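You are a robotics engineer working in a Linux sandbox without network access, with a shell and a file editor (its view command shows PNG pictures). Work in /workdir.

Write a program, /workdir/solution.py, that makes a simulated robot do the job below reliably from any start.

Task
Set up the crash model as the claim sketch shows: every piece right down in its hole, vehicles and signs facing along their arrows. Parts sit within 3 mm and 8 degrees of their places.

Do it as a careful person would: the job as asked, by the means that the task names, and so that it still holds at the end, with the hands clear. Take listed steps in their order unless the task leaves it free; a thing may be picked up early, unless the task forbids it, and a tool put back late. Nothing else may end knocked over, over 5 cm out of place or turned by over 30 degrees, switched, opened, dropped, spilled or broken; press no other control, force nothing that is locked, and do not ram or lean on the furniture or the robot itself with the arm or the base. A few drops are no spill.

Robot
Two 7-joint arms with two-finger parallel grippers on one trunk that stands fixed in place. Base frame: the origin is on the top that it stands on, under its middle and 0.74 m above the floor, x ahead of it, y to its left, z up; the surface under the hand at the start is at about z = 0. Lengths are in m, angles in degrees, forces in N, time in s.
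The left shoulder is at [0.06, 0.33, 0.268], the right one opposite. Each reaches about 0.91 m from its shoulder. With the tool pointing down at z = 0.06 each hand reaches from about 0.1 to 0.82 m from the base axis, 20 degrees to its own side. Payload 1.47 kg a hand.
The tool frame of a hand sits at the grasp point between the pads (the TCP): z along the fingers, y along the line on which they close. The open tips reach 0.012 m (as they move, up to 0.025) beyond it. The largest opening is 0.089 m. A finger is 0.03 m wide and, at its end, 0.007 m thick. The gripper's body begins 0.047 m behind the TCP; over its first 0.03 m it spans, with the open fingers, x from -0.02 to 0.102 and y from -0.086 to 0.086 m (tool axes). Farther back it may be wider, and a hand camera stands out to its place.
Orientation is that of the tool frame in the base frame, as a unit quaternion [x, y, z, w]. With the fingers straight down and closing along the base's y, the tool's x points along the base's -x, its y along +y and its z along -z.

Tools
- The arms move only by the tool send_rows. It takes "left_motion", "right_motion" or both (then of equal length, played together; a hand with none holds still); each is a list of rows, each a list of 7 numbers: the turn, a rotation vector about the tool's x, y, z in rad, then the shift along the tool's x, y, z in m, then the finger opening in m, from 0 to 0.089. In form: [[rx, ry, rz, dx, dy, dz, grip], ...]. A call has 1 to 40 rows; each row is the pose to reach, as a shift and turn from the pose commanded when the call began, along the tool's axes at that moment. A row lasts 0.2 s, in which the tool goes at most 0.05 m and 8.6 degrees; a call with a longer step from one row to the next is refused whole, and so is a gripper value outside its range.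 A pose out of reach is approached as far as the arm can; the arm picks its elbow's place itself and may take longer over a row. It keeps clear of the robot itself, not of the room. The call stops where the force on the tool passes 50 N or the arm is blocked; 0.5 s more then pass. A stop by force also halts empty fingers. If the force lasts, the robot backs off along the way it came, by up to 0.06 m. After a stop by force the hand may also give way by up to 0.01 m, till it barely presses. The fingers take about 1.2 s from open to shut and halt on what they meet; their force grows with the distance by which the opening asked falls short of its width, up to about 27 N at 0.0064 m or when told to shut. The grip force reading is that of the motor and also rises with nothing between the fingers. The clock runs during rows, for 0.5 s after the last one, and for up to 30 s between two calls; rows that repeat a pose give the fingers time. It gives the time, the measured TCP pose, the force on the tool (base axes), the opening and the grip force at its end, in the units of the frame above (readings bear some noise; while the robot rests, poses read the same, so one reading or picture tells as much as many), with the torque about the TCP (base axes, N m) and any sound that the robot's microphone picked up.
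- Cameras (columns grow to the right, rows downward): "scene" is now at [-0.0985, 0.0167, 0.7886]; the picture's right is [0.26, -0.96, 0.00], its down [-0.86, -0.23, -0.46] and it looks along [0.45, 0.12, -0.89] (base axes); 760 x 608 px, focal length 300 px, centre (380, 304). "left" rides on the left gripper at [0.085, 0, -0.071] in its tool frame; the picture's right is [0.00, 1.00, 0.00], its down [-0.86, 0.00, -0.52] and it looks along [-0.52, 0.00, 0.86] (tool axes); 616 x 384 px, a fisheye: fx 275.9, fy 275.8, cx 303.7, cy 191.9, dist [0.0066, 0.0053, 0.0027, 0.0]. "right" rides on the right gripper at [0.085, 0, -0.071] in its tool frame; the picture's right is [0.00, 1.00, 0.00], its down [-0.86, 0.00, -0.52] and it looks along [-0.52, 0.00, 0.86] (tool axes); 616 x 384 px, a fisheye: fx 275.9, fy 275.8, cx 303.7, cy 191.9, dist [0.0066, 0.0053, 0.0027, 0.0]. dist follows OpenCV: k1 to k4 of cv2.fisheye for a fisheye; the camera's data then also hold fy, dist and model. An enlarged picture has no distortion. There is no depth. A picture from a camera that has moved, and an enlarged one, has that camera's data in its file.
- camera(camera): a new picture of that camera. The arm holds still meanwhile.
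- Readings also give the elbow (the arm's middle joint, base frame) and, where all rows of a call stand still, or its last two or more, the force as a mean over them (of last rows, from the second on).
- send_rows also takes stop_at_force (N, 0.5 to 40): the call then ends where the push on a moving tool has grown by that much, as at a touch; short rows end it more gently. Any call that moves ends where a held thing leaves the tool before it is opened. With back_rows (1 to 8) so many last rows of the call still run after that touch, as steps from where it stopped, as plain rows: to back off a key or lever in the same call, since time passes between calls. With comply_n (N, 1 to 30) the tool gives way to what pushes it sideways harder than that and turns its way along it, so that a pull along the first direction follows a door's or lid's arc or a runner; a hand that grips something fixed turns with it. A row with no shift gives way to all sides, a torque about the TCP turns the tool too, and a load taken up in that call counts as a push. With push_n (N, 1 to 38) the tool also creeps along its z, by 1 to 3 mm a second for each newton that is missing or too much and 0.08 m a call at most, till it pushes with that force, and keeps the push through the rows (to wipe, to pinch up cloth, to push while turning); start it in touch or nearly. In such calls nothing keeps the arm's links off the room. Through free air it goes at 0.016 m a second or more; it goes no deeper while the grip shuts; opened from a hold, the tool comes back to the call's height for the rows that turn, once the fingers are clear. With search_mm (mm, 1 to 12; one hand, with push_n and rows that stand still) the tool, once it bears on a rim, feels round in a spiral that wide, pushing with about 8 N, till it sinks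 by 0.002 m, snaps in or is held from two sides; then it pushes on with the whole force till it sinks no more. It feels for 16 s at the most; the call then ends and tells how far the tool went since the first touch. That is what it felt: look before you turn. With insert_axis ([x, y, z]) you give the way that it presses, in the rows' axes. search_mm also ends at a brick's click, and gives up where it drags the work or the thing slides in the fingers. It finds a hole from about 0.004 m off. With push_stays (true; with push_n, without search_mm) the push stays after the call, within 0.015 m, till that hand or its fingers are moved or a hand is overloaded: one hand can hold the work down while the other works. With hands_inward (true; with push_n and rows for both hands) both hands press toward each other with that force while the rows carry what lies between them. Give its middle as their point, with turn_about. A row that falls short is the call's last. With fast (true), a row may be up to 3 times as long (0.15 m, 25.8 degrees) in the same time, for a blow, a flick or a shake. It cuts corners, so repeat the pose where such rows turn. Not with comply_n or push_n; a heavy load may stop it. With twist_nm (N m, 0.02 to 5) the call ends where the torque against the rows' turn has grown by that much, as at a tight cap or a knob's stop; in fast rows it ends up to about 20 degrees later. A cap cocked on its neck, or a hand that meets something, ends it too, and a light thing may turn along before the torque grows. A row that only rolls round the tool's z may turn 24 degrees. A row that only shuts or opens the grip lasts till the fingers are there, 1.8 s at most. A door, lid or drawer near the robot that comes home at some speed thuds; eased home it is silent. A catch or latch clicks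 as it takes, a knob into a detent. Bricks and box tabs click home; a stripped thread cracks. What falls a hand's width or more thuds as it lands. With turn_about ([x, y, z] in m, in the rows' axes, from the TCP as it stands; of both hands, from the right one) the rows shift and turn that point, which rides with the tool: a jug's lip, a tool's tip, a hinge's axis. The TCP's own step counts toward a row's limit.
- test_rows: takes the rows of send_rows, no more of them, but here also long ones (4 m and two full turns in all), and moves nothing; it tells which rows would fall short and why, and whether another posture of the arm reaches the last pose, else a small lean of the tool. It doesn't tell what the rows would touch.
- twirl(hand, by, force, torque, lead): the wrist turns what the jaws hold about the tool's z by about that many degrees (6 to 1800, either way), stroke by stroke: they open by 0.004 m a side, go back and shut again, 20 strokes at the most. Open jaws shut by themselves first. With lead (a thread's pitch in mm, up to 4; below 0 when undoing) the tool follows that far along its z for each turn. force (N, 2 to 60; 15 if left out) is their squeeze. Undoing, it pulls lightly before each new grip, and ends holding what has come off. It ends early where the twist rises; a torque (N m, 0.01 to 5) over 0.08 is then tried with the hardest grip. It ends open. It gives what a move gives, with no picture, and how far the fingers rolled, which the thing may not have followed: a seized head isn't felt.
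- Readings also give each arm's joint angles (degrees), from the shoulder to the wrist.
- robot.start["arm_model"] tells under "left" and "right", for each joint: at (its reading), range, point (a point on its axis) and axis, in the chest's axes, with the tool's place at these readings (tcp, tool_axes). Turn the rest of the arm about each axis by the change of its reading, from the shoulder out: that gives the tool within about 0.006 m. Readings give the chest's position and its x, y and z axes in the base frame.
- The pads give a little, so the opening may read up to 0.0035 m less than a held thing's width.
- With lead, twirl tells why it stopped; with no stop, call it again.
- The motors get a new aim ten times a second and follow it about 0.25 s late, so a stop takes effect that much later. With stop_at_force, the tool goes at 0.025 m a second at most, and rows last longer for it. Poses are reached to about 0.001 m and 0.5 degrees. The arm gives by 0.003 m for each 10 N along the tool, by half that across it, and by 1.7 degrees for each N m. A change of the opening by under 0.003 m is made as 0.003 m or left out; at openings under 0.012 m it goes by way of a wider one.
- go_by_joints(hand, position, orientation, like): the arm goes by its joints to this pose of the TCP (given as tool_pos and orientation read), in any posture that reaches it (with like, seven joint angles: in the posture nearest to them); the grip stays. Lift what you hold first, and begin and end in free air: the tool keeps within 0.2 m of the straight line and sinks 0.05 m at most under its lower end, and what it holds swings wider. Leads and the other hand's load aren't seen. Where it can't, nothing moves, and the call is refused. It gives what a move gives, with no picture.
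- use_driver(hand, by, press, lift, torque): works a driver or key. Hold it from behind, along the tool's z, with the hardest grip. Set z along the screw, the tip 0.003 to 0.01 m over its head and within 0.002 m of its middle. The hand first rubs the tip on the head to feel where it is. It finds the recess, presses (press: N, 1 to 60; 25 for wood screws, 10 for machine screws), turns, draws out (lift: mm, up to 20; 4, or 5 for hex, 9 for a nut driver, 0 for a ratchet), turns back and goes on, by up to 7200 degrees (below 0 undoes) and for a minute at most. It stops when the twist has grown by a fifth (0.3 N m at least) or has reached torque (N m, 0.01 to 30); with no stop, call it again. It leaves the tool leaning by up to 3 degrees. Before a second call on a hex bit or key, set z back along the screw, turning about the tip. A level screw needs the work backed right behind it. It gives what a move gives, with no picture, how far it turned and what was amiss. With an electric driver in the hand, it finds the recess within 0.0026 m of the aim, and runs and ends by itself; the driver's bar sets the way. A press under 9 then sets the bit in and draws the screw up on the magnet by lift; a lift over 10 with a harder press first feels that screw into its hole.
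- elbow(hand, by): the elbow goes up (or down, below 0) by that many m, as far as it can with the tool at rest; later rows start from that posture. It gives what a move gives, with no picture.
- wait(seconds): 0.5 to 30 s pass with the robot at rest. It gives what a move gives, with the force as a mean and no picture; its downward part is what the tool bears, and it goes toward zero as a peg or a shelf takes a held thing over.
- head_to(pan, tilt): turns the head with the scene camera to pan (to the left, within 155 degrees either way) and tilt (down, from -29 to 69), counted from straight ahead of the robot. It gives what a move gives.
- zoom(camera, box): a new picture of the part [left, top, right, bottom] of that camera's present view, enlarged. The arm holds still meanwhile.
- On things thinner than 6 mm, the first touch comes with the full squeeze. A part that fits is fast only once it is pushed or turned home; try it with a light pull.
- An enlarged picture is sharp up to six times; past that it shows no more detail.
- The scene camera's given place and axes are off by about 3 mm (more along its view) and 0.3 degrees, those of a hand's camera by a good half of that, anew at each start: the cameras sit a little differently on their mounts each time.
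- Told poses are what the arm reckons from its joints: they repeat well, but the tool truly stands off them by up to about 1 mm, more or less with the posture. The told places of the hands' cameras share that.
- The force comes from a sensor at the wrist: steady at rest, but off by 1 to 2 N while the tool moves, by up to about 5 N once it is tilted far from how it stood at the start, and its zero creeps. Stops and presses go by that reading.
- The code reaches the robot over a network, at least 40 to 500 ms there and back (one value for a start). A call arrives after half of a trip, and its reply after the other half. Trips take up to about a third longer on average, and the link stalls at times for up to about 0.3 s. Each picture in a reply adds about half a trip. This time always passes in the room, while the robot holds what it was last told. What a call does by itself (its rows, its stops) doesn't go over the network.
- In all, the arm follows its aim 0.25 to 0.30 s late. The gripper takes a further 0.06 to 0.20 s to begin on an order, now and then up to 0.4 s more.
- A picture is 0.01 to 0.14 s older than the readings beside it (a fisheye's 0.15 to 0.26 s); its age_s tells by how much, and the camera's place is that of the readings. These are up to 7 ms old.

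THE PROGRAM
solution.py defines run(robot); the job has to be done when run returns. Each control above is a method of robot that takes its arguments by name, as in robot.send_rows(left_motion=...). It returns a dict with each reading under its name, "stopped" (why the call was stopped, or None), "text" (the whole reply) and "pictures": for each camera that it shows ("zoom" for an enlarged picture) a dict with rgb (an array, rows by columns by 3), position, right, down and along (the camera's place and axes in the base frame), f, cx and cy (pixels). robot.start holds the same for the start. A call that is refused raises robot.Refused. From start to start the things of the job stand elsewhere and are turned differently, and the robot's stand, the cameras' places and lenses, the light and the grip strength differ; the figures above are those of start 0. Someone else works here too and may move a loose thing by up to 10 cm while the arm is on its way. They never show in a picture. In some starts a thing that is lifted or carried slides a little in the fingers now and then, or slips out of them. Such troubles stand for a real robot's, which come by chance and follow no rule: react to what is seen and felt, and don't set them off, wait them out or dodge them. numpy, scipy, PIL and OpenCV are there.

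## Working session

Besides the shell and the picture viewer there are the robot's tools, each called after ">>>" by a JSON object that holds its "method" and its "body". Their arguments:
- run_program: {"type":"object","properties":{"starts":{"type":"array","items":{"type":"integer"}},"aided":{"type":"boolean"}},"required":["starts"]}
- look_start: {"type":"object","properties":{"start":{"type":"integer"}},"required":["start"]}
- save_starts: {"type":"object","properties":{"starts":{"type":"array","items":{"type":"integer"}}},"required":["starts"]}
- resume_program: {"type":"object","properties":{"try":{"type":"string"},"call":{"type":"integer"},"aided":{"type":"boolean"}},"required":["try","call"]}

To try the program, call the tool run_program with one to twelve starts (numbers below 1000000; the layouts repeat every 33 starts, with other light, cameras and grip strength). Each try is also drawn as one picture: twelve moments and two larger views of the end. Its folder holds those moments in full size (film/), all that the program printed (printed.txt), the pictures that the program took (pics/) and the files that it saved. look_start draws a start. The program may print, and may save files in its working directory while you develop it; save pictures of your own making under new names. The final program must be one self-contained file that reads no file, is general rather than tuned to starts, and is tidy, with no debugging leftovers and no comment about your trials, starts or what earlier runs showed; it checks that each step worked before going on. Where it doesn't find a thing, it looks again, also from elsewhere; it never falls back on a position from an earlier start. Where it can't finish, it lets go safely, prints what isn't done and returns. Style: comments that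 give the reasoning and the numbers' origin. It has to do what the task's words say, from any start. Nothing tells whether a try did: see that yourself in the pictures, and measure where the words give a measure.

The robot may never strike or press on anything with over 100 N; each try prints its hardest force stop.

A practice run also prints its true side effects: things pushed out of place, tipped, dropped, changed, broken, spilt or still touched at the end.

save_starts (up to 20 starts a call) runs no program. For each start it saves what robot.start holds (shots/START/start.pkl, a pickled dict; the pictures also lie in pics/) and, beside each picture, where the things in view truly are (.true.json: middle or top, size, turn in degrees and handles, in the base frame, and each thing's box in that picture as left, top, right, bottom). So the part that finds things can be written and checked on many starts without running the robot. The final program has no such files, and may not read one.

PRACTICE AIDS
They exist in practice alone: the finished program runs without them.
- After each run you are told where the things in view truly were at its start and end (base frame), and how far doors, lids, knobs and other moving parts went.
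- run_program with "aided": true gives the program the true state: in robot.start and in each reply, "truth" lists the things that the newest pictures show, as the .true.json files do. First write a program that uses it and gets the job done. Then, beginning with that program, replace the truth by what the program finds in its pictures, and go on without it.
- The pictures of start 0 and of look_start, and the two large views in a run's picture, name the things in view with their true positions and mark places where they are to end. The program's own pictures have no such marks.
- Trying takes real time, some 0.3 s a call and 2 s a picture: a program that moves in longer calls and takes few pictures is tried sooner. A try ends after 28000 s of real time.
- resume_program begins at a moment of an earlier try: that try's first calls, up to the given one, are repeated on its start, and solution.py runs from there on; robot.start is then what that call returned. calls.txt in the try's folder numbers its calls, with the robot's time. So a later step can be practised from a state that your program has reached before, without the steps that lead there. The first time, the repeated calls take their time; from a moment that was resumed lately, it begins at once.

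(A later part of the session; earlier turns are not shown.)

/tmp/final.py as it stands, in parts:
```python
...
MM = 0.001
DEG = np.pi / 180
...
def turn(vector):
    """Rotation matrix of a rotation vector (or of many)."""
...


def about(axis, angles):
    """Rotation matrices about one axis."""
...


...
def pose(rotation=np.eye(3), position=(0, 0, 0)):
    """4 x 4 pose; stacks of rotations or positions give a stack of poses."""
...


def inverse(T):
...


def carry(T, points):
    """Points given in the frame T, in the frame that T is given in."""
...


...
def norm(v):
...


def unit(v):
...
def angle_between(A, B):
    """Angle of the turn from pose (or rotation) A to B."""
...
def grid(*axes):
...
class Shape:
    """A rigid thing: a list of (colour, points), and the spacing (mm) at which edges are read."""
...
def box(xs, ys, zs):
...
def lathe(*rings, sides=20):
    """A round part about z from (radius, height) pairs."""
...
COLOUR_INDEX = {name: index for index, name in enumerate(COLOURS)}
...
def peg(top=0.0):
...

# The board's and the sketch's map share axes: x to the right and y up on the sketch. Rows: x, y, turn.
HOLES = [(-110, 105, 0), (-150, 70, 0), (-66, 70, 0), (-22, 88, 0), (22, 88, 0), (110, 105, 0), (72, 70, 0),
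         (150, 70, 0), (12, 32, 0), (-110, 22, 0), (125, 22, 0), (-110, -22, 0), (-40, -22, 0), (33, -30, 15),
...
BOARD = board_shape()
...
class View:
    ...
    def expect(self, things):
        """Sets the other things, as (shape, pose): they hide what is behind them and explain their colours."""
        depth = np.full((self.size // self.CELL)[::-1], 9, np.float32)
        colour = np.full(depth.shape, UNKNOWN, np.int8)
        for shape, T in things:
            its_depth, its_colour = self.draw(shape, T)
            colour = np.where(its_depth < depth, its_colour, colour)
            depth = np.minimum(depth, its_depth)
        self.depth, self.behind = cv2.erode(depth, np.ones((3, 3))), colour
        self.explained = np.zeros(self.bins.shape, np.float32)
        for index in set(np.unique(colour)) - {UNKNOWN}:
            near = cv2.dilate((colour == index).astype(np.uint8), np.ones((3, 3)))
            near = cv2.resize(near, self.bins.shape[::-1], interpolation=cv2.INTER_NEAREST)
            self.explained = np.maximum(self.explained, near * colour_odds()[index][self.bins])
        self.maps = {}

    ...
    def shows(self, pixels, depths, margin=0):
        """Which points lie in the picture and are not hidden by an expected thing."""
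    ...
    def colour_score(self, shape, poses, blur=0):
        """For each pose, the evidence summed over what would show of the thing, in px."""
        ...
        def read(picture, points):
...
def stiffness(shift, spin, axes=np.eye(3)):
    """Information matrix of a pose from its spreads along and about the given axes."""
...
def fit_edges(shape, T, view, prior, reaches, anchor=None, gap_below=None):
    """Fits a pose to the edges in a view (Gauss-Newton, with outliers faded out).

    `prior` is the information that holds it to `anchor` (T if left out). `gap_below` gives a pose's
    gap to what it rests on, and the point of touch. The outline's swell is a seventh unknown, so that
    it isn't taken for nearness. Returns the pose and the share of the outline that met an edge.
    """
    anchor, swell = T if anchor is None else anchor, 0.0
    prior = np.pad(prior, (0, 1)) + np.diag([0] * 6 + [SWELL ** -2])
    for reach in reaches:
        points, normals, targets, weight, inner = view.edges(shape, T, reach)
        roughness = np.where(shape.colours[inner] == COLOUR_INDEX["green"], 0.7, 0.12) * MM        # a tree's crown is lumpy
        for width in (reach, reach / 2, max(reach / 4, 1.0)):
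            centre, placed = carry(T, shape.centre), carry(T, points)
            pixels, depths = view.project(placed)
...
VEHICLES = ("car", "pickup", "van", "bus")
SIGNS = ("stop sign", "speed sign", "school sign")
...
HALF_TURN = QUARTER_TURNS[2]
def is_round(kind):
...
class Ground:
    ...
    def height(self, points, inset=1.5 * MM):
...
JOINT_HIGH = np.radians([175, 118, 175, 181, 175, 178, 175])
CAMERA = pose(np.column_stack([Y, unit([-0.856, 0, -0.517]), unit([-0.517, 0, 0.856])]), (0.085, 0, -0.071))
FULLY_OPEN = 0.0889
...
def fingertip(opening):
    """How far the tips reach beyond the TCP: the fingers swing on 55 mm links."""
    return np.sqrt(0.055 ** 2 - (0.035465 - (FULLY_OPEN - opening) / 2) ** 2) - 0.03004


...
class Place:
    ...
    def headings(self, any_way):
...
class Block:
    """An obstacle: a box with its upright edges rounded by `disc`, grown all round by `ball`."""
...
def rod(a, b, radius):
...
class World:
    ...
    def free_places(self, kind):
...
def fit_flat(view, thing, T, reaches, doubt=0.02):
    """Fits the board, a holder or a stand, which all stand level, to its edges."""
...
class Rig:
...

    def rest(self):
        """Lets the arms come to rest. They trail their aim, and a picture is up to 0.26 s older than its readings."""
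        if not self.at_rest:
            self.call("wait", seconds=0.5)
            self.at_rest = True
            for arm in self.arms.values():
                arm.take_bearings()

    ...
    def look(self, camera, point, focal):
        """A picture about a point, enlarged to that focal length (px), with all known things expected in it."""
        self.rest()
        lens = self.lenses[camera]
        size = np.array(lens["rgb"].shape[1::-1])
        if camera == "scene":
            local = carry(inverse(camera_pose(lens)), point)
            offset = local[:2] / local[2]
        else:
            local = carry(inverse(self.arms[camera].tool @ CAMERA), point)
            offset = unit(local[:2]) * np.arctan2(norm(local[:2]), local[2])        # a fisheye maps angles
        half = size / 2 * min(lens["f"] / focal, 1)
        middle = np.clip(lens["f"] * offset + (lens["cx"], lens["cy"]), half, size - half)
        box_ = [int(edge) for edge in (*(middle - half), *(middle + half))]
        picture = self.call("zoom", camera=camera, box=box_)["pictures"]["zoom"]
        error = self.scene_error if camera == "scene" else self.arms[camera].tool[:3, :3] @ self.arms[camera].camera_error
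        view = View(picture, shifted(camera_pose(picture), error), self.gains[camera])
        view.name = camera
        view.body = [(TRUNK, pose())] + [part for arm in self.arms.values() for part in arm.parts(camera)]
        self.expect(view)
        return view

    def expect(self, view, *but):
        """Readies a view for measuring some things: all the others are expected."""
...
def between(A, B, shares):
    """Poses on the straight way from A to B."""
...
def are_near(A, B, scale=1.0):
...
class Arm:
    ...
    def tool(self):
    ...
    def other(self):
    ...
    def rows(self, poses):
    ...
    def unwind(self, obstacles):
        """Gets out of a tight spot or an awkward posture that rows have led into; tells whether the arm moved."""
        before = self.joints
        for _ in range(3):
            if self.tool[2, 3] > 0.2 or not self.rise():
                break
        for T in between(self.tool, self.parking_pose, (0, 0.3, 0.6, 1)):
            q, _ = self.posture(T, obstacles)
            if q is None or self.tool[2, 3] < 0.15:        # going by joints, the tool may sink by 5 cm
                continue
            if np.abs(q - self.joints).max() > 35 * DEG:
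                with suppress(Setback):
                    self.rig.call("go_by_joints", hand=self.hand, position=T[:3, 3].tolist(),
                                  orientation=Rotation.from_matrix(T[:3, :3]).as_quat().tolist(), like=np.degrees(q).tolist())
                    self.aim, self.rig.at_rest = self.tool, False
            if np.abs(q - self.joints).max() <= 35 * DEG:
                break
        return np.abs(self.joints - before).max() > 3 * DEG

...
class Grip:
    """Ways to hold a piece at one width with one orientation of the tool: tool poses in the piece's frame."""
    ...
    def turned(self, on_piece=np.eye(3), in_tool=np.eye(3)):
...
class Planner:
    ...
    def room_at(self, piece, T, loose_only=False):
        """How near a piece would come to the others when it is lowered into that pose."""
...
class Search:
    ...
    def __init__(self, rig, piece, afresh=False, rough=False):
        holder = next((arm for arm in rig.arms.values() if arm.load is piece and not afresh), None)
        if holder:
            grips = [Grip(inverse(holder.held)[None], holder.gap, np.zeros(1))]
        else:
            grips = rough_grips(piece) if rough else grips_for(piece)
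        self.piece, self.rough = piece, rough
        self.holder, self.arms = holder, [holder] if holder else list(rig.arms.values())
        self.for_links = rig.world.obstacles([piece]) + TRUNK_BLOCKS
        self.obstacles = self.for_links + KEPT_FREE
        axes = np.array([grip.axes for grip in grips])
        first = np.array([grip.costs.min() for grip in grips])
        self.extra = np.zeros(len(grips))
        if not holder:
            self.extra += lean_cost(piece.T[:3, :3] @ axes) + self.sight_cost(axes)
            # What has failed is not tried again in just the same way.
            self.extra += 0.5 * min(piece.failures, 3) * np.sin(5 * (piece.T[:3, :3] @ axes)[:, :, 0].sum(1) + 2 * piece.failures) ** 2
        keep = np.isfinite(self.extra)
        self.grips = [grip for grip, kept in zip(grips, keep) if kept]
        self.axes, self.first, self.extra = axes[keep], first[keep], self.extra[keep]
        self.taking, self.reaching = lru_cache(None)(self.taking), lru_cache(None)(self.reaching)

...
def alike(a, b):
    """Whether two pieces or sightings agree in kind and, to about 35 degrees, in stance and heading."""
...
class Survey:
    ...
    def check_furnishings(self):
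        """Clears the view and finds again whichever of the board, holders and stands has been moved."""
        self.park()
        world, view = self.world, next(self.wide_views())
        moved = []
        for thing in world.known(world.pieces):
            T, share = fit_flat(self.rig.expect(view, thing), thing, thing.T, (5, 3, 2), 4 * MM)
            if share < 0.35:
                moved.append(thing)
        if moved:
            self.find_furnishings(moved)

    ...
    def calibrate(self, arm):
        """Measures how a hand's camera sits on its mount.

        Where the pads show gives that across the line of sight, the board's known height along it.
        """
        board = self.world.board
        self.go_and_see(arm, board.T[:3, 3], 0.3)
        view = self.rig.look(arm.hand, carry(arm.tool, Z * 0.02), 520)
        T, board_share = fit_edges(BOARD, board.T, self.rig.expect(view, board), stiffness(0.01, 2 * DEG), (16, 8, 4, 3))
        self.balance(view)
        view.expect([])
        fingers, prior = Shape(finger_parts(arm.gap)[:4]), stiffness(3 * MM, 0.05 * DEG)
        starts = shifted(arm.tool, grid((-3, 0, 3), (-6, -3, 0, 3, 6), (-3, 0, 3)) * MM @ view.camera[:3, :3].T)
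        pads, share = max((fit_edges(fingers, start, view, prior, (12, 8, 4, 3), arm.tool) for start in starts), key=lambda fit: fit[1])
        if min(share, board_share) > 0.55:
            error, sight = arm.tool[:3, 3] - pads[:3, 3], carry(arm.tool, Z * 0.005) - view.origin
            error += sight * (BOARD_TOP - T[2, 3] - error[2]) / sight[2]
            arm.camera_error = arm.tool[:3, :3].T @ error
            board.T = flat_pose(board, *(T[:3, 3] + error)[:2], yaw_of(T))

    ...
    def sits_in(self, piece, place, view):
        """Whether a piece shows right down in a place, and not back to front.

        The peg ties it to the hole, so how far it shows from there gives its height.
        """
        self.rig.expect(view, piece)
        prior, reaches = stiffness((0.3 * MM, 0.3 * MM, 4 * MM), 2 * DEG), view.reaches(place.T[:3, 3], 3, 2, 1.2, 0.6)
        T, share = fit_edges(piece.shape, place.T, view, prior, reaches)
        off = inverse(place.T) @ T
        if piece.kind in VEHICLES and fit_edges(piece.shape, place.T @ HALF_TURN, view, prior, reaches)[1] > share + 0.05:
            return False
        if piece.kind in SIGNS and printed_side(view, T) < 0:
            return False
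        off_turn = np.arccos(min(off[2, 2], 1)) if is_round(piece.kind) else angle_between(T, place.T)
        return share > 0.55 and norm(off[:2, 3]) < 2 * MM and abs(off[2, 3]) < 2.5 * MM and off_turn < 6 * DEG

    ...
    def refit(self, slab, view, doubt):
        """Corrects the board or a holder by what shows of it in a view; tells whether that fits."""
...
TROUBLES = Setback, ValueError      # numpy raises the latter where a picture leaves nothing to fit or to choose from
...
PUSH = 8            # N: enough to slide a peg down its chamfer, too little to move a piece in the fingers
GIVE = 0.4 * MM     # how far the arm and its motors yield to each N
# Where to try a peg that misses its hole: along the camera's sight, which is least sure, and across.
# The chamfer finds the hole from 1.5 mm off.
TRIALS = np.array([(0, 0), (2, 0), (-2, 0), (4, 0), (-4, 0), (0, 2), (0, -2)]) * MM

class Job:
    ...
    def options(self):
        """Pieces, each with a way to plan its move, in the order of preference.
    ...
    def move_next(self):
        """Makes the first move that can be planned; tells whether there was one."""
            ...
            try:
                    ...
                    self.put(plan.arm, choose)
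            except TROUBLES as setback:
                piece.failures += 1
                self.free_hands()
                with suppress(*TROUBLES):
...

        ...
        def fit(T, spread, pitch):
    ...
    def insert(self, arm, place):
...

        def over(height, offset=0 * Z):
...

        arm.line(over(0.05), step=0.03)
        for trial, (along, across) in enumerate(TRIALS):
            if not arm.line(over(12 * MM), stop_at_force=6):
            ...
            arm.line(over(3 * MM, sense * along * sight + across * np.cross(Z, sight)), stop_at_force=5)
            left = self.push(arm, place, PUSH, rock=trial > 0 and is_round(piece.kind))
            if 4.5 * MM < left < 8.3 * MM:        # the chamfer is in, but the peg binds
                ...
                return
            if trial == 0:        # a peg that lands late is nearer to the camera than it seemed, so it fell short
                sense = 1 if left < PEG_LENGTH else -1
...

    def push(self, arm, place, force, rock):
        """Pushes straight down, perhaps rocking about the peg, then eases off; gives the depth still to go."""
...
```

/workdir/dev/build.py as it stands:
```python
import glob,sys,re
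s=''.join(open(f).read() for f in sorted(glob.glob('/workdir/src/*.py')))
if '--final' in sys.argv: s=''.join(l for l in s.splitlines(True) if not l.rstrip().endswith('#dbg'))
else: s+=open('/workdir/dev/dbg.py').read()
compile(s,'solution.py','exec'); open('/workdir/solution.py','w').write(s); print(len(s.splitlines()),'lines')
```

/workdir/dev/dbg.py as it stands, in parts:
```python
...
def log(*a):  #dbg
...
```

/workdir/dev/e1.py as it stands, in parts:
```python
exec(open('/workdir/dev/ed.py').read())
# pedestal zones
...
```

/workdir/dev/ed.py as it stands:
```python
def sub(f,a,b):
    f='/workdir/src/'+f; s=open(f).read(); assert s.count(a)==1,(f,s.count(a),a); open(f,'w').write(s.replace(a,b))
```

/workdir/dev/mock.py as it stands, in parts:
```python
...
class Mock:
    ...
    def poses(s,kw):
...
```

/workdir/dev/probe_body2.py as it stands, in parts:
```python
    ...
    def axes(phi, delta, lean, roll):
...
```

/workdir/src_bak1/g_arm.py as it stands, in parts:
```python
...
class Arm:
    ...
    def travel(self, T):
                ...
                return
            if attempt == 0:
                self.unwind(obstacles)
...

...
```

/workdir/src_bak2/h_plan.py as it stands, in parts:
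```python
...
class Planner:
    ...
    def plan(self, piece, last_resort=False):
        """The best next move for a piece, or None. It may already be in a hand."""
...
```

```bash
cd /workdir && awk '{ if (length($0)>120) print FNR": "length($0)": "$0 }' /tmp/final.py | cut -c1-175 | wc -l;  grep -n "" src/*.py | grep -v "#dbg" | awk -F: '{l=$0; sub(/^[^:]*:[^:]*:/,"",l); if (length(l)>120) print $1":"$2":"length(l)":"l}' | sed 's|^src/||' | cut -c1-190
```

```text
49
b_shapes.py:45:121:        pane = [(low[k] + 0.95, sill), (low[k + 1] - 0.95, sill), (high[k + 1] - 0.95, lintel), (high[k] + 0.95, lintel)]
b_shapes.py:57:121:    return Shape([peg(), (colour, lathe((6.9, 0), (6.9, 8.1), (2.3, 10.4))), (colour, lathe((2.3, 10.3), (2.3, height))),
b_shapes.py:84:121:    "barrel": Shape([peg(), ("black", lathe((9, 0), (9, 3.05))), ("orange", lathe((7.55, 3.05), (7.5, 22.1), (6.7, 23))),
b_shapes.py:124:124:    pond = np.vstack([lathe((14, -0.01), (14, 0.04), sides=12) + (x, y, 0) for x in (-161, -144) for y in (-114.8, -105.6)])
b_shapes.py:148:131:    return [grid((tail, tip - head), (-0.18 * width, 0.18 * width)), [(tip - head, -width / 2), (tip - head, width / 2), (tip, 0)]]
b_shapes.py:158:123:        "speed sign": ("white", grid((-8, 8), (-8, 8))), "school sign": ("yellow", [(11, 0), (0, 11), (-11, 0), (0, -11)]),
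c_vision.py:19:129:    bounce = np.clip(-shade, 0, 1.3) * random.uniform(-0.4, 1.4, (count, 1)).clip(0)        # the desk lights shaded faces warmly
c_vision.py:129:122:            return np.concatenate([self.colour_score(shape, poses[k:k + 1500], blur) for k in range(0, len(poses), 1500)])
c_vision.py:232:124:        roughness = np.where(shape.colours[inner] == COLOUR_INDEX["green"], 0.7, 0.12) * MM        # a tree's crown is lumpy
e_body.py:95:127:HAND_PARTS = [("white", np.vstack([box((-22, 22), (-50, 50), (-47,)), box((-33, 33), (-50, 50), (-110,)), lathe((38, -150))])),
f_world.py:62:127:        side = np.sqrt(np.maximum(x, 0) ** 2 + np.maximum(y, 0) ** 2) + np.minimum(np.maximum(x, y), 0) - np.float32(self.disc)
f_world.py:104:121:                Block(pose(position=(0.015, 0, 0.045)), (0.05, 0.032, 0.045)), rod((0, 0, 0.06), (-0.14, 0, 0.68), 0.04)]
f_world.py:292:125:        """Trust runs from 0 to 1: the edges must fit, the colours agree, half the piece show, and it must rest on something.
f_world.py:297:125:        colours = np.clip(0.2 + 0.7 * evidence + 3 * max(self.share - 0.7, 0), 0, 1)        # glare spoils colours, not edges
f_world.py:351:130:    """The mean colour evidence within a piece's outline (what is hidden gives none), that area, and the part of it that shows."""
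g_arm.py:63:122:        error = self.scene_error if camera == "scene" else self.arms[camera].tool[:3, :3] @ self.arms[camera].camera_error
g_arm.py:105:122:        # The robot keeps its links well clear of the shoulders and the other upper arm, and no row leads behind the mast.
g_arm.py:172:122:        return {f"{self.hand}_motion": np.column_stack([turns, steps[:, :3, 3], np.full(len(steps), self.grip)]).tolist()}
g_arm.py:319:126:                                  orientation=Rotation.from_matrix(T[:3, :3]).as_quat().tolist(), like=np.degrees(q).tolist())
g_arm.py:337:126:        """High up and to its own side with the upper arm upright, where it hides little and is out of the other arm's way."""
h_plan.py:56:126:        lever = norm(contact[:, :2]) + 0.1 * np.abs(contact[:, 2]) + 2 * MM        # side forces are about a tenth of the push
h_plan.py:86:121:    return [grip.turned(on_piece=R) for R in about(Z, yaws) for grip in grips if (piece.T[2, :3] @ R @ grip.axes)[2] < 0]
h_plan.py:104:121:        stops, holds = (np.array([np.where(part, side * across, -1).max(1) for side in (1, -1)]) for part in (met, held))
h_plan.py:105:123:        usable = (held.mean(1) > 0.1) & (holds.sum(0) > 0.7 * stops.sum(0)) & (deep.max(1) < 0.06) & (stops.sum(0) < 0.075)
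h_plan.py:110:127:            grips.append(Grip(pose(axes, shape.centre + tcp @ axes.T), width, width / 0.015 - 2 * np.log(held[which].mean(1))))
h_plan.py:185:124:        """The first move after which one to the piece's `goals` is easy, else the one that makes it least hard; or None."""
h_plan.py:201:121:        return [turned for place in self.world.free_places(piece.kind) for turned in place.headings(is_round(piece.kind))
h_plan.py:226:127:            across = next((arm.held[1, :3] for arm in self.rig.arms.values() if arm.load is piece and is_round(piece.kind)), Y)
h_plan.py:253:121:                T = pose(rotation, point - rotation @ shape.centre * (1, 1, 0) - Z * (shape.corners @ rotation[2]).min())
h_plan.py:278:135:            self.extra += 0.5 * min(piece.failures, 3) * np.sin(5 * (piece.T[:3, :3] @ axes)[:, :, 0].sum(1) + 2 * piece.failures) ** 2
h_plan.py:285:123:        """The camera has to be well off the axis of a slim piece to see its peg, which tells how a round one is turned."""
h_plan.py:289:122:        return (np.maximum((45 if self.piece.kind in SIGNS else 55) * DEG - np.arccos(-sight[:, 2]), 0) / (15 * DEG)) ** 2
i_survey.py:35:123:            with suppress(NoWay):        # piece and hole are measured in one picture, so most of that error cancels anyway
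i_survey.py:102:121:        T, board_share = fit_edges(BOARD, board.T, self.rig.expect(view, board), stiffness(0.01, 2 * DEG), (16, 8, 4, 3))
i_survey.py:107:136:        pads, share = max((fit_edges(fingers, start, view, prior, (12, 8, 4, 3), arm.tool) for start in starts), key=lambda fit: fit[1])
i_survey.py:147:125:            outward = np.array([np.cos(azimuth) * np.cos(elevation), np.sin(azimuth) * np.cos(elevation), np.sin(elevation)])
i_survey.py:149:128:            T = pose(np.column_stack([right, np.cross(right, outward), -outward]), point + distance * outward) @ inverse(CAMERA)
i_survey.py:154:126:                options.append((cost + 0.5 * rank + 4 * hidden + 0.3 * angle_between(T, arm.tool) - 4 * outward @ towards, T))
i_survey.py:197:122:        """Where a close look has shown no such piece, a sighting has to be surer, above all one from the distant head."""
i_survey.py:199:124:        return weight * sum(kind == sighting.kind and norm(place - sighting.centre) < reach for kind, place in self.mirages)
i_survey.py:249:127:        as_before = [other for other in found if piece.measured and alike(other, piece) and norm(other.centre - centre) < 0.01]
i_survey.py:262:128:            if piece.measured and norm(off[:3, 3]) < 5 * MM and off[2, 2] > 0.98 and (is_round(piece.kind) or off[0, 0] > 0.98):
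i_survey.py:295:122:        if piece.kind in VEHICLES and fit_edges(piece.shape, place.T @ HALF_TURN, view, prior, reaches)[1] > share + 0.05:
j_job.py:49:126:                yield from ((piece, partial(self.planner.away, spots=spots)) for piece in sorted(distances, key=distances.get)
j_job.py:115:122:                if attempt > 1 and are_near(tool, piece.T @ plan.grip, 0.12):        # each look may favour the other plan
j_job.py:167:127:        axes, reaches = np.column_stack([along, across, np.cross(along, across)]), view.reaches(piece.centre, 2, 1.2, 0.6, 0.4)
j_job.py:176:128:        for poor, sweep in ((0.68, 30), (0.55, 90)):        # the poorer the fit, the farther it may have swung between the pads
j_job.py:182:125:                scores -= 0.1 * scores.max() * (norm(slides[:, :3] / (0.01, 1, 0.02)) + np.abs(slides[:, 4]) / (sweep * DEG))
j_job.py:254:124:            if not self.survey.refit(place.slab, view, 3 * MM) and trial > 2:        # from so low, glare may hide its print
```

```bash
cd /workdir && cat > /tmp/e3.py <<'E'
exec(open('dev/ed.py').read())
# ---- shapes
sub('b_shapes.py','''        pane = [(low[k] + 0.95, sill), (low[k + 1] - 0.95, sill), (high[k + 1] - 0.95, lintel), (high[k] + 0.95, lintel)]
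''','''        pane = [(low[k] + 0.95, sill), (low[k + 1] - 0.95, sill),
                (high[k + 1] - 0.95, lintel), (high[k] + 0.95, lintel)]
''')
sub('b_shapes.py','''    return Shape([peg(), (colour, lathe((6.9, 0), (6.9, 8.1), (2.3, 10.4))), (colour, lathe((2.3, 10.3), (2.3, height))),
                  *parts])
''','''    foot, pole = lathe((6.9, 0), (6.9, 8.1), (2.3, 10.4)), lathe((2.3, 10.3), (2.3, height))
    return Shape([peg(), (colour, foot), (colour, pole), *parts])
''')
sub('b_shapes.py','''    "barrel": Shape([peg(), ("black", lathe((9, 0), (9, 3.05))), ("orange", lathe((7.55, 3.05), (7.5, 22.1), (6.7, 23))),
''','''    "barrel": Shape([peg(), ("black", lathe((9, 0), (9, 3.05))),
                     ("orange", lathe((7.55, 3.05), (7.5, 22.1), (6.7, 23))),
''')
sub('b_shapes.py','''    pond = np.vstack([lathe((14, -0.01), (14, 0.04), sides=12) + (x, y, 0) for x in (-161, -144) for y in (-114.8, -105.6)])
''','''    corner = lathe((14, -0.01), (14, 0.04), sides=12)
    pond = np.vstack([corner + (x, y, 0) for x in (-161, -144) for y in (-114.8, -105.6)])
''')
sub('b_shapes.py','''    return [grid((tail, tip - head), (-0.18 * width, 0.18 * width)), [(tip - head, -width / 2), (tip - head, width / 2), (tip, 0)]]
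''','''    neck = tip - head
    return [grid((tail, neck), (-0.18 * width, 0.18 * width)), [(neck, -width / 2), (neck, width / 2), (tip, 0)]]
''')
sub('b_shapes.py','''        "speed sign": ("white", grid((-8, 8), (-8, 8))), "school sign": ("yellow", [(11, 0), (0, 11), (-11, 0), (0, -11)]),
''','''        "speed sign": ("white", grid((-8, 8), (-8, 8))),
        "school sign": ("yellow", [(11, 0), (0, 11), (-11, 0), (0, -11)]),
''')
sub('b_shapes.py','''# The board's and the sketch's map share axes: x to the right and y up on the sketch. Rows: x, y, turn.
''','''# The board's and the sketch's map share axes: x to the right and y up on the sketch. The square holes are
# measured from pictures of the board, as x and y (mm) and turn (degrees). What goes where is read from the sketch.
''')
# ---- vision
sub('c_vision.py','''    bounce = np.clip(-shade, 0, 1.3) * random.uniform(-0.4, 1.4, (count, 1)).clip(0)        # the desk lights shaded faces warmly
''','''    # The desk lights shaded faces warmly, and gloss adds white light. Light adds up only without the gamma of 2.2.
    bounce = np.clip(-shade, 0, 1.3) * random.uniform(-0.4, 1.4, (count, 1)).clip(0)
''')
sub('c_vision.py','''        self.depth, self.behind = cv2.erode(depth, np.ones((3, 3))), colour
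''','''        self.depth = cv2.erode(depth, np.ones((3, 3)))
''')
sub('c_vision.py','''            return np.concatenate([self.colour_score(shape, poses[k:k + 1500], blur) for k in range(0, len(poses), 1500)])
''','''            batches = (poses[k:k + 1500] for k in range(0, len(poses), 1500))
            return np.concatenate([self.colour_score(shape, batch, blur) for batch in batches])
''')
sub('c_vision.py','''        roughness = np.where(shape.colours[inner] == COLOUR_INDEX["green"], 0.7, 0.12) * MM        # a tree's crown is lumpy
''','''        # The shapes are good to about 0.12 mm, but a tree's crown is lumpy.
        roughness = np.where(shape.colours[inner] == COLOUR_INDEX["green"], 0.7, 0.12) * MM
''')
sub('c_vision.py','''    it isn't taken for nearness. Returns the pose and the share of the outline that met an edge.
''','''    it isn't taken for nearness. Returns the pose and the share of the outline that met an edge. Shade and
    glare leave 0.7 to 0.95 of it to the true pose and chance gives up to 0.5, so limits on it lie in between.
''')
# ---- body
sub('e_body.py','''CAMERA = pose(''','''# The hand camera's pose in the tool and the largest opening, from the robot's description.
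CAMERA = pose(''')
sub('e_body.py','''    """How far the tips reach beyond the TCP: the fingers swing on 55 mm links."""''',
'''    """How far the tips reach beyond the TCP: 12 mm when open and 25 mm at most, as they swing on 55 mm links."""''')
sub('e_body.py','''HAND_PARTS = [("white", np.vstack([box((-22, 22), (-50, 50), (-47,)), box((-33, 33), (-50, 50), (-110,)), lathe((38, -150))])),
''','''# The gripper's body, a plug, the camera and its bracket.
HAND_PARTS = [("white", np.vstack([box((-22, 22), (-50, 50), (-47,)), box((-33, 33), (-50, 50), (-110,)),
                                   lathe((38, -150))])),
''')
# ---- world
sub('f_world.py','''        side = np.sqrt(np.maximum(x, 0) ** 2 + np.maximum(y, 0) ** 2) + np.minimum(np.maximum(x, y), 0) - np.float32(self.disc)
''','''        side = np.sqrt(np.maximum(x, 0) ** 2 + np.maximum(y, 0) ** 2) + np.minimum(np.maximum(x, y), 0)
        side -= np.float32(self.disc)
''')
sub('f_world.py','''                Block(pose(position=(0.015, 0, 0.045)), (0.05, 0.032, 0.045)), rod((0, 0, 0.06), (-0.14, 0, 0.68), 0.04)]
''','''                Block(pose(position=(0.015, 0, 0.045)), (0.05, 0.032, 0.045)),
                rod((0, 0, 0.06), (-0.14, 0, 0.68), 0.04)]
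''')
sub('f_world.py','''        """Trust runs from 0 to 1: the edges must fit, the colours agree, half the piece show, and it must rest on something.

        Of two rivals for the same pixels, the one that explains more of them has the higher merit.
''','''        """Trust runs from 0 to 1: edges must fit, colours agree, half the piece show, and it must rest on something.

        Glare spoils colours but not edges, so a good fit makes up for them. Of two rivals for the
        same pixels, the one that explains more of them has the higher merit.
''')
sub('f_world.py','''0, 1)        # glare spoils colours, not edges
''','''0, 1)
''')
sub('f_world.py','''    """The mean colour evidence within a piece's outline (what is hidden gives none), that area, and the part of it that shows."""''',
'''    """Mean colour evidence within a piece's outline (none where it is hidden), that area, and the part that shows."""''')
# ---- arm
sub('g_arm.py','''        error = self.scene_error if camera == "scene" else self.arms[camera].tool[:3, :3] @ self.arms[camera].camera_error
''','')
sub('g_arm.py','''            offset = local[:2] / local[2]
        else:
            local = carry(inverse(self.arms[camera].tool @ CAMERA), point)
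            offset = unit(local[:2]) * np.arctan2(norm(local[:2]), local[2])        # a fisheye maps angles
''','''            offset, error = local[:2] / local[2], self.scene_error
        else:
            hand = self.arms[camera]
            local = carry(inverse(hand.tool @ CAMERA), point)
            offset = unit(local[:2]) * np.arctan2(norm(local[:2]), local[2])        # a fisheye maps angles
            error = hand.tool[:3, :3] @ hand.camera_error
''')
sub('g_arm.py','''        # The robot keeps its links well clear of the shoulders and the other upper arm, and no row leads behind the mast.
''','''        # The robot keeps its links well clear of the shoulders and the other upper arm; no row leads behind the mast.
''')
sub('g_arm.py','''        return {f"{self.hand}_motion": np.column_stack([turns, steps[:, :3, 3], np.full(len(steps), self.grip)]).tolist()}
''','''        rows = np.column_stack([turns, steps[:, :3, 3], np.full(len(steps), self.grip)])
        return {f"{self.hand}_motion": rows.tolist()}
''')
sub('g_arm.py','''position=T[:3, 3].tolist(),
                                  orientation=Rotation.from_matrix(T[:3, :3]).as_quat().tolist(), like=np.degrees(q).tolist())
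''','''position=T[:3, 3].tolist(),
                                  orientation=Rotation.from_matrix(T[:3, :3]).as_quat().tolist(),
                                  like=np.degrees(q).tolist())
''')
sub('g_arm.py','''"""High up and to its own side with the upper arm upright, where it hides little and is out of the other arm's way."""''',
'''"""High up and to its own side with the upper arm upright: it hides little and is out of the other's way."""''')
# ---- plan
sub('h_plan.py','''        lever = norm(contact[:, :2]) + 0.1 * np.abs(contact[:, 2]) + 2 * MM        # side forces are about a tenth of the push
''','''        # The push turns it in the pads by this lever; side forces are about a tenth of the push.
        lever = norm(contact[:, :2]) + 0.1 * np.abs(contact[:, 2]) + 2 * MM
''')
sub('h_plan.py','''    return [grip.turned(on_piece=R) for R in about(Z, yaws) for grip in grips if (piece.T[2, :3] @ R @ grip.axes)[2] < 0]
''','''    return [grip.turned(on_piece=R) for R in about(Z, yaws) for grip in grips
            if (piece.T[2, :3] @ R @ grip.axes)[2] < 0]
''')
sub('h_plan.py','''        stops, holds = (np.array([np.where(part, side * across, -1).max(1) for side in (1, -1)]) for part in (met, held))
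        usable = (held.mean(1) > 0.1) & (holds.sum(0) > 0.7 * stops.sum(0)) & (deep.max(1) < 0.06) & (stops.sum(0) < 0.075)
''','''        stops, holds = (np.array([np.where(part, side * across, -1).max(1) for side in (1, -1)])
                        for part in (met, held))
        usable = (held.mean(1) > 0.1) & (holds.sum(0) > 0.7 * stops.sum(0))
        usable &= (deep.max(1) < 0.06) & (stops.sum(0) < 0.075)
''')
sub('h_plan.py','''            grips.append(Grip(pose(axes, shape.centre + tcp @ axes.T), width, width / 0.015 - 2 * np.log(held[which].mean(1))))
''','''            costs = width / 0.015 - 2 * np.log(held[which].mean(1))
            grips.append(Grip(pose(axes, shape.centre + tcp @ axes.T), width, costs))
''')
sub('h_plan.py','''"""The first move after which one to the piece's `goals` is easy, else the one that makes it least hard; or None."""''',
'''"""The first move that makes the next one, to the piece's `goals`, easy, or else least hard; or None."""''')
sub('h_plan.py','''        return [turned for place in self.world.free_places(piece.kind) for turned in place.headings(is_round(piece.kind))
                if self.room_at(piece, place.T, loose_only=True) > 3 * MM]
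''','''        places = [place for place in self.world.free_places(piece.kind)
                  if self.room_at(piece, place.T, loose_only=True) > 3 * MM]
        return [turned for place in places for turned in place.headings(is_round(piece.kind))]
''')
sub('h_plan.py','''            across = next((arm.held[1, :3] for arm in self.rig.arms.values() if arm.load is piece and is_round(piece.kind)), Y)
''','''            holder = self.rig.holder_of(piece)
            across = holder.held[1, :3] if holder and is_round(piece.kind) else Y
''')
sub('h_plan.py','''        holder = next((arm for arm in rig.arms.values() if arm.load is piece and not afresh), None)
''','''        holder = None if afresh else rig.holder_of(piece)
''')
sub('g_arm.py','''    def rest(self):''','''    def holder_of(self, piece):
        return next((arm for arm in self.arms.values() if arm.load is piece), None)

    def rest(self):''')
sub('h_plan.py','''                T = pose(rotation, point - rotation @ shape.centre * (1, 1, 0) - Z * (shape.corners @ rotation[2]).min())
''','''                lowest = (shape.corners @ rotation[2]).min()
                T = pose(rotation, point - rotation @ shape.centre * (1, 1, 0) - Z * lowest)
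''')
sub('h_plan.py','''            # What has failed is not tried again in just the same way.
            self.extra += 0.5 * min(piece.failures, 3) * np.sin(5 * (piece.T[:3, :3] @ axes)[:, :, 0].sum(1) + 2 * piece.failures) ** 2
''','''            # A ripple in the costs that shifts with each failure keeps a failed grip from being chosen over and over.
            phase = 5 * (piece.T[:3, :3] @ axes)[:, :, 0].sum(1) + 2 * piece.failures
            self.extra += 0.5 * min(piece.failures, 3) * np.sin(phase) ** 2
''')
sub('h_plan.py','''"""The camera has to be well off the axis of a slim piece to see its peg, which tells how a round one is turned."""''',
'''"""The camera has to be well off a slim piece's axis to see its peg, which tells how a round one is turned."""''')
sub('h_plan.py','''        return (np.maximum((45 if self.piece.kind in SIGNS else 55) * DEG - np.arccos(-sight[:, 2]), 0) / (15 * DEG)) ** 2
''','''        wanted = (45 if self.piece.kind in SIGNS else 55) * DEG
        return (np.maximum(wanted - np.arccos(-sight[:, 2]), 0) / (15 * DEG)) ** 2
''')
# ---- survey
sub('i_survey.py','''            with suppress(NoWay):        # piece and hole are measured in one picture, so most of that error cancels anyway
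''','''            with suppress(NoWay):        # piece and hole are measured in one picture, so most of the error cancels
''')
sub('i_survey.py','''            T, share = fit_flat(self.rig.expect(view, thing), thing, thing.T, (5, 3, 2), 4 * MM)
            log("  still there?", thing.kind, "%.2f" % share, (T - thing.T)[:3, 3] / MM)  #dbg
''','''            _, share = fit_flat(self.rig.expect(view, thing), thing, thing.T, (5, 3, 2), 4 * MM)
            log("  still there?", thing.kind, "%.2f" % share)  #dbg
''')
sub('i_survey.py','''        view = self.rig.look(arm.hand, carry(arm.tool, Z * 0.02), 520)
        T, board_share = fit_edges(BOARD, board.T, self.rig.expect(view, board), stiffness(0.01, 2 * DEG), (16, 8, 4, 3))
''','''        view = self.rig.expect(self.rig.look(arm.hand, carry(arm.tool, Z * 0.02), 520), board)
        T, board_share = fit_edges(BOARD, board.T, view, stiffness(0.01, 2 * DEG), (16, 8, 4, 3))
''')
sub('i_survey.py','''        pads, share = max((fit_edges(fingers, start, view, prior, (12, 8, 4, 3), arm.tool) for start in starts), key=lambda fit: fit[1])
''','''        fits = [fit_edges(fingers, start, view, prior, (12, 8, 4, 3), arm.tool) for start in starts]
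        pads, share = max(fits, key=lambda fit: fit[1])
''')
sub('i_survey.py','''            outward = np.array([np.cos(azimuth) * np.cos(elevation), np.sin(azimuth) * np.cos(elevation), np.sin(elevation)])
            right = np.array([np.sin(azimuth), -np.cos(azimuth), 0])
            T = pose(np.column_stack([right, np.cross(right, outward), -outward]), point + distance * outward) @ inverse(CAMERA)
''','''            outward = turn(Z * azimuth) @ (np.cos(elevation), 0, np.sin(elevation))
            right = turn(Z * azimuth) @ -Y
            camera = pose(np.column_stack([right, np.cross(right, outward), -outward]), point + distance * outward)
            T = camera @ inverse(CAMERA)
''')
sub('i_survey.py','''                options.append((cost + 0.5 * rank + 4 * hidden + 0.3 * angle_between(T, arm.tool) - 4 * outward @ towards, T))
''','''                cost += 0.5 * rank + 4 * hidden + 0.3 * angle_between(T, arm.tool) - 4 * outward @ towards
                options.append((cost, T))
''')
sub('i_survey.py','''"""Where a close look has shown no such piece, a sighting has to be surer, above all one from the distant head."""''',
'''"""Where a close look has shown no such piece, a sighting has to be surer, above all one from the head."""''')
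sub('i_survey.py','''        return weight * sum(kind == sighting.kind and norm(place - sighting.centre) < reach for kind, place in self.mirages)
''','''        return weight * sum(norm(place - sighting.centre) < reach
                            for kind, place in self.mirages if kind == sighting.kind)
''')
sub('i_survey.py','''        as_before = [other for other in found if piece.measured and alike(other, piece) and norm(other.centre - centre) < 0.01]
''','''        as_before = [other for other in found
                     if piece.measured and alike(other, piece) and norm(other.centre - centre) < 0.01]
''')
sub('i_survey.py','''            if piece.measured and norm(off[:3, 3]) < 5 * MM and off[2, 2] > 0.98 and (is_round(piece.kind) or off[0, 0] > 0.98):
''','''            aligned = off[2, 2] > 0.98 and (is_round(piece.kind) or off[0, 0] > 0.98)
            if piece.measured and aligned and norm(off[:3, 3]) < 5 * MM:
''')
sub('i_survey.py','''        The peg ties it to the hole, so how far it shows from there gives its height.
''','''        The peg ties it to the hole, so how far it shows from there gives its height. The limits are
        the task's 3 mm and 8 degrees, less what the measure may be off by.
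''')
sub('i_survey.py','''        if piece.kind in VEHICLES and fit_edges(piece.shape, place.T @ HALF_TURN, view, prior, reaches)[1] > share + 0.05:
            return False
''','''        if piece.kind in VEHICLES:
            _, backwards = fit_edges(piece.shape, place.T @ HALF_TURN, view, prior, reaches)
            if backwards > share + 0.05:
                return False
''')
# ---- job
sub('j_job.py','''                yield from ((piece, partial(self.planner.away, spots=spots)) for piece in sorted(distances, key=distances.get)
''','''                set_aside = partial(self.planner.away, spots=spots)
                yield from ((piece, set_aside) for piece in sorted(distances, key=distances.get)
''')
sub('j_job.py','''            except TROUBLES as setback:
                log("SETBACK", repr(setback), "" if isinstance(setback, Setback) else __import__("traceback").format_exc())  #dbg
''','''            except TROUBLES:
                setback = __import__("sys").exc_info()[1]  #dbg
                log("SETBACK", repr(setback), "" if isinstance(setback, Setback) else __import__("traceback").format_exc())  #dbg
''')
sub('j_job.py','''                if attempt > 1 and are_near(tool, piece.T @ plan.grip, 0.12):        # each look may favour the other plan
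''','''                if attempt > 1 and are_near(tool, piece.T @ plan.grip, 0.12):        # looks may favour plans by turns
''')
sub('j_job.py','''        axes, reaches = np.column_stack([along, across, np.cross(along, across)]), view.reaches(piece.centre, 2, 1.2, 0.6, 0.4)
''','''        axes = np.column_stack([along, across, np.cross(along, across)])
        reaches = view.reaches(piece.centre, 2, 1.2, 0.6, 0.4)
''')
sub('j_job.py','''        for poor, sweep in ((0.68, 30), (0.55, 90)):        # the poorer the fit, the farther it may have swung between the pads
''','''        for poor, sweep in ((0.68, 30), (0.55, 90)):        # the poorer the fit, the farther it may have swung
''')
sub('j_job.py','''                scores -= 0.1 * scores.max() * (norm(slides[:, :3] / (0.01, 1, 0.02)) + np.abs(slides[:, 4]) / (sweep * DEG))
''','''                unlikely = norm(slides[:, :3] / (0.01, 1, 0.02)) + np.abs(slides[:, 4]) / (sweep * DEG)
                scores -= 0.1 * scores.max() * unlikely
''')
sub('j_job.py','''TRIALS = np.array''','''OFFSETS = np.array''')
sub('j_job.py','''for trial, (along, across) in enumerate(TRIALS):''','''for attempt, (along, across) in enumerate(OFFSETS):''')
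sub('j_job.py''','''            if not self.survey.refit(place.slab, view, 3 * MM) and trial > 2:        # from so low, glare may hide its print
                break
''','''            if not self.survey.refit(place.slab, view, 3 * MM) and attempt > 2:
                break        # at first, glare on its print is likelier than that it has been moved
''')
sub('j_job.py','''rock=trial > 0''','''rock=attempt > 0''')
sub('j_job.py','''if trial == 0:''','''if attempt == 0:''')
sub('j_job.py','''GIVE = 0.4 * MM     # how far the arm and its motors yield to each N''','''GIVE = 0.4 * MM     # how far the tool yields to each N: 0.3 mm by the robot's description, and a little in its motors''')
E
python /tmp/e3.py && python dev/build.py --final && cp solution.py /tmp/final.py && python dev/build.py && python /tmp/lint.py; awk '{ if (length($0)>120) print FNR": "length($0)": "$0 }' /tmp/final.py; cat dev/dbg.py
```

```text
2687 lines
2758 lines
unused def run
attrs never read set()
undefined set()
long fit_edges 33
long read_sketch 33
long pinches 38
long measure_load 34


import pickle as _pickle, time as _time  #dbg
np.set_printoptions(precision=2, suppress=True, linewidth=170)  #dbg
_N = [0]  #dbg
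def log(*a):  #dbg
    with open("log.txt", "a") as f: print("[%.0f]" % _time.process_time(), *a, file=f)  #dbg
def keep(rig, view, picture):  #dbg
    _N[0] += 1  #dbg
    w = rig.world  #dbg
    things = [(t.kind, t.T, t.measured) for t in [w.board, *w.holders, w.sketch, w.leaflet, *w.pieces]]  #dbg
    st = {k: v for k, v in rig.state.items() if k not in ("pictures", "text", "arm_model")}  #dbg
    pic = dict(picture, rgb=cv2.imencode(".png", picture["rgb"])[1])  #dbg
    held = {h: (a.load.kind if a.load else None, a.held) for h, a in rig.arms.items()}  #dbg
    _pickle.dump(dict(pic=pic, camera=view.camera, name=view.name, gain=rig.gains[view.name], things=things, middle=w.middle, state=st, held=held), open("v%03d.pkl" % _N[0], "wb"))  #dbg
    log("  picture", _N[0], view.name, "t=%.0f" % rig.state["time_s"])  #dbg
_NAMES={'model car':'car','model pickup':'pickup','model van':'van','model bus':'bus','impact marker':'marker','model hydrant':'hydrant','model barrel':'barrel','stop sign':'stop sign','speed limit sign':'speed sign','school sign':'school sign','model tree':'tree','model street lamp':'lamp'}  #dbg
def compare(rig, piece):  #dbg
    ts = [t for t in rig.state.get("truth") or [] if _NAMES.get(t["name"]) == piece.kind]  #dbg
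    if ts:  #dbg
        t = min(ts, key=lambda t: norm(piece.centre - t["centre"])); m = 90 if is_round(piece.kind) else 360  #dbg
        log("      truth: err", ((piece.centre - t["centre"]) / MM).round(1), "yaw %.0f" % ((yaw_of(piece.T) / DEG + 90 * (piece.kind in SIGNS) - t["yaw"] + m / 2) % m - m / 2), "tilt %.0f/%d" % (np.arccos(min(piece.T[2, 2], 1)) / DEG, t["tilt"]), "z", t["centre"][2])  #dbg
def describe(p):  #dbg
    lean = lambda T: np.degrees(np.arccos(min(1, -T[2, 2]))) * (-1 if T[2, 0] < 0 else 1)  #dbg
    tip = carry(p.grip, Z * fingertip(p.width)) / MM  #dbg
    return '%s up %.2f %s w%.0f tip %s lean %.0f/%.0f cost %.1f -> %s' % (p.piece.kind, p.piece.T[2, 2], p.arm.hand, p.width / MM, tip.round(0), lean(p.piece.T @ p.grip), lean(p.place.T @ p.grip), p.cost, 'ROUGH' if p.rough else 'OWN' if p.place.kind else 'hole' if p.place.slab else 'flat %s' % p.place.T[2, :3].round(1))  #dbg
```

```bash
cd /workdir && cat > /tmp/e4.py <<'E'
exec(open('dev/ed.py').read())
sub('j_job.py','''            except TROUBLES:
                setback = __import__("sys").exc_info()[1]  #dbg
''','''            except TROUBLES as setback:
                print("Setback:", setback)
''')
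E
python /tmp/e4.py && python dev/build.py && (export OMP_NUM_THREADS=1; python dev/mock.py w_4 0.15 2 > /tmp/m1.txt 2>&1 & python dev/mock.py w_20 0.15 3 > /tmp/m2.txt 2>&1; wait; tail -n 14 /tmp/m1.txt /tmp/m2.txt)
```

```text
2758 lines
==> /tmp/m1.txt <==
Setback: the marker is not where it was
Setback: the marker slipped out
Setback: the stop sign has to be seen from another side
The model is set up.
truly placed 15 robot s 646 real s 337
peak MB 506.068

==> /tmp/m2.txt <==
Setback: the hydrant slipped out
Setback: the barrel slipped out
Setback: the speed sign slipped out
The model is set up.
truly placed 15 robot s 622 real s 396
peak MB 699.88
```

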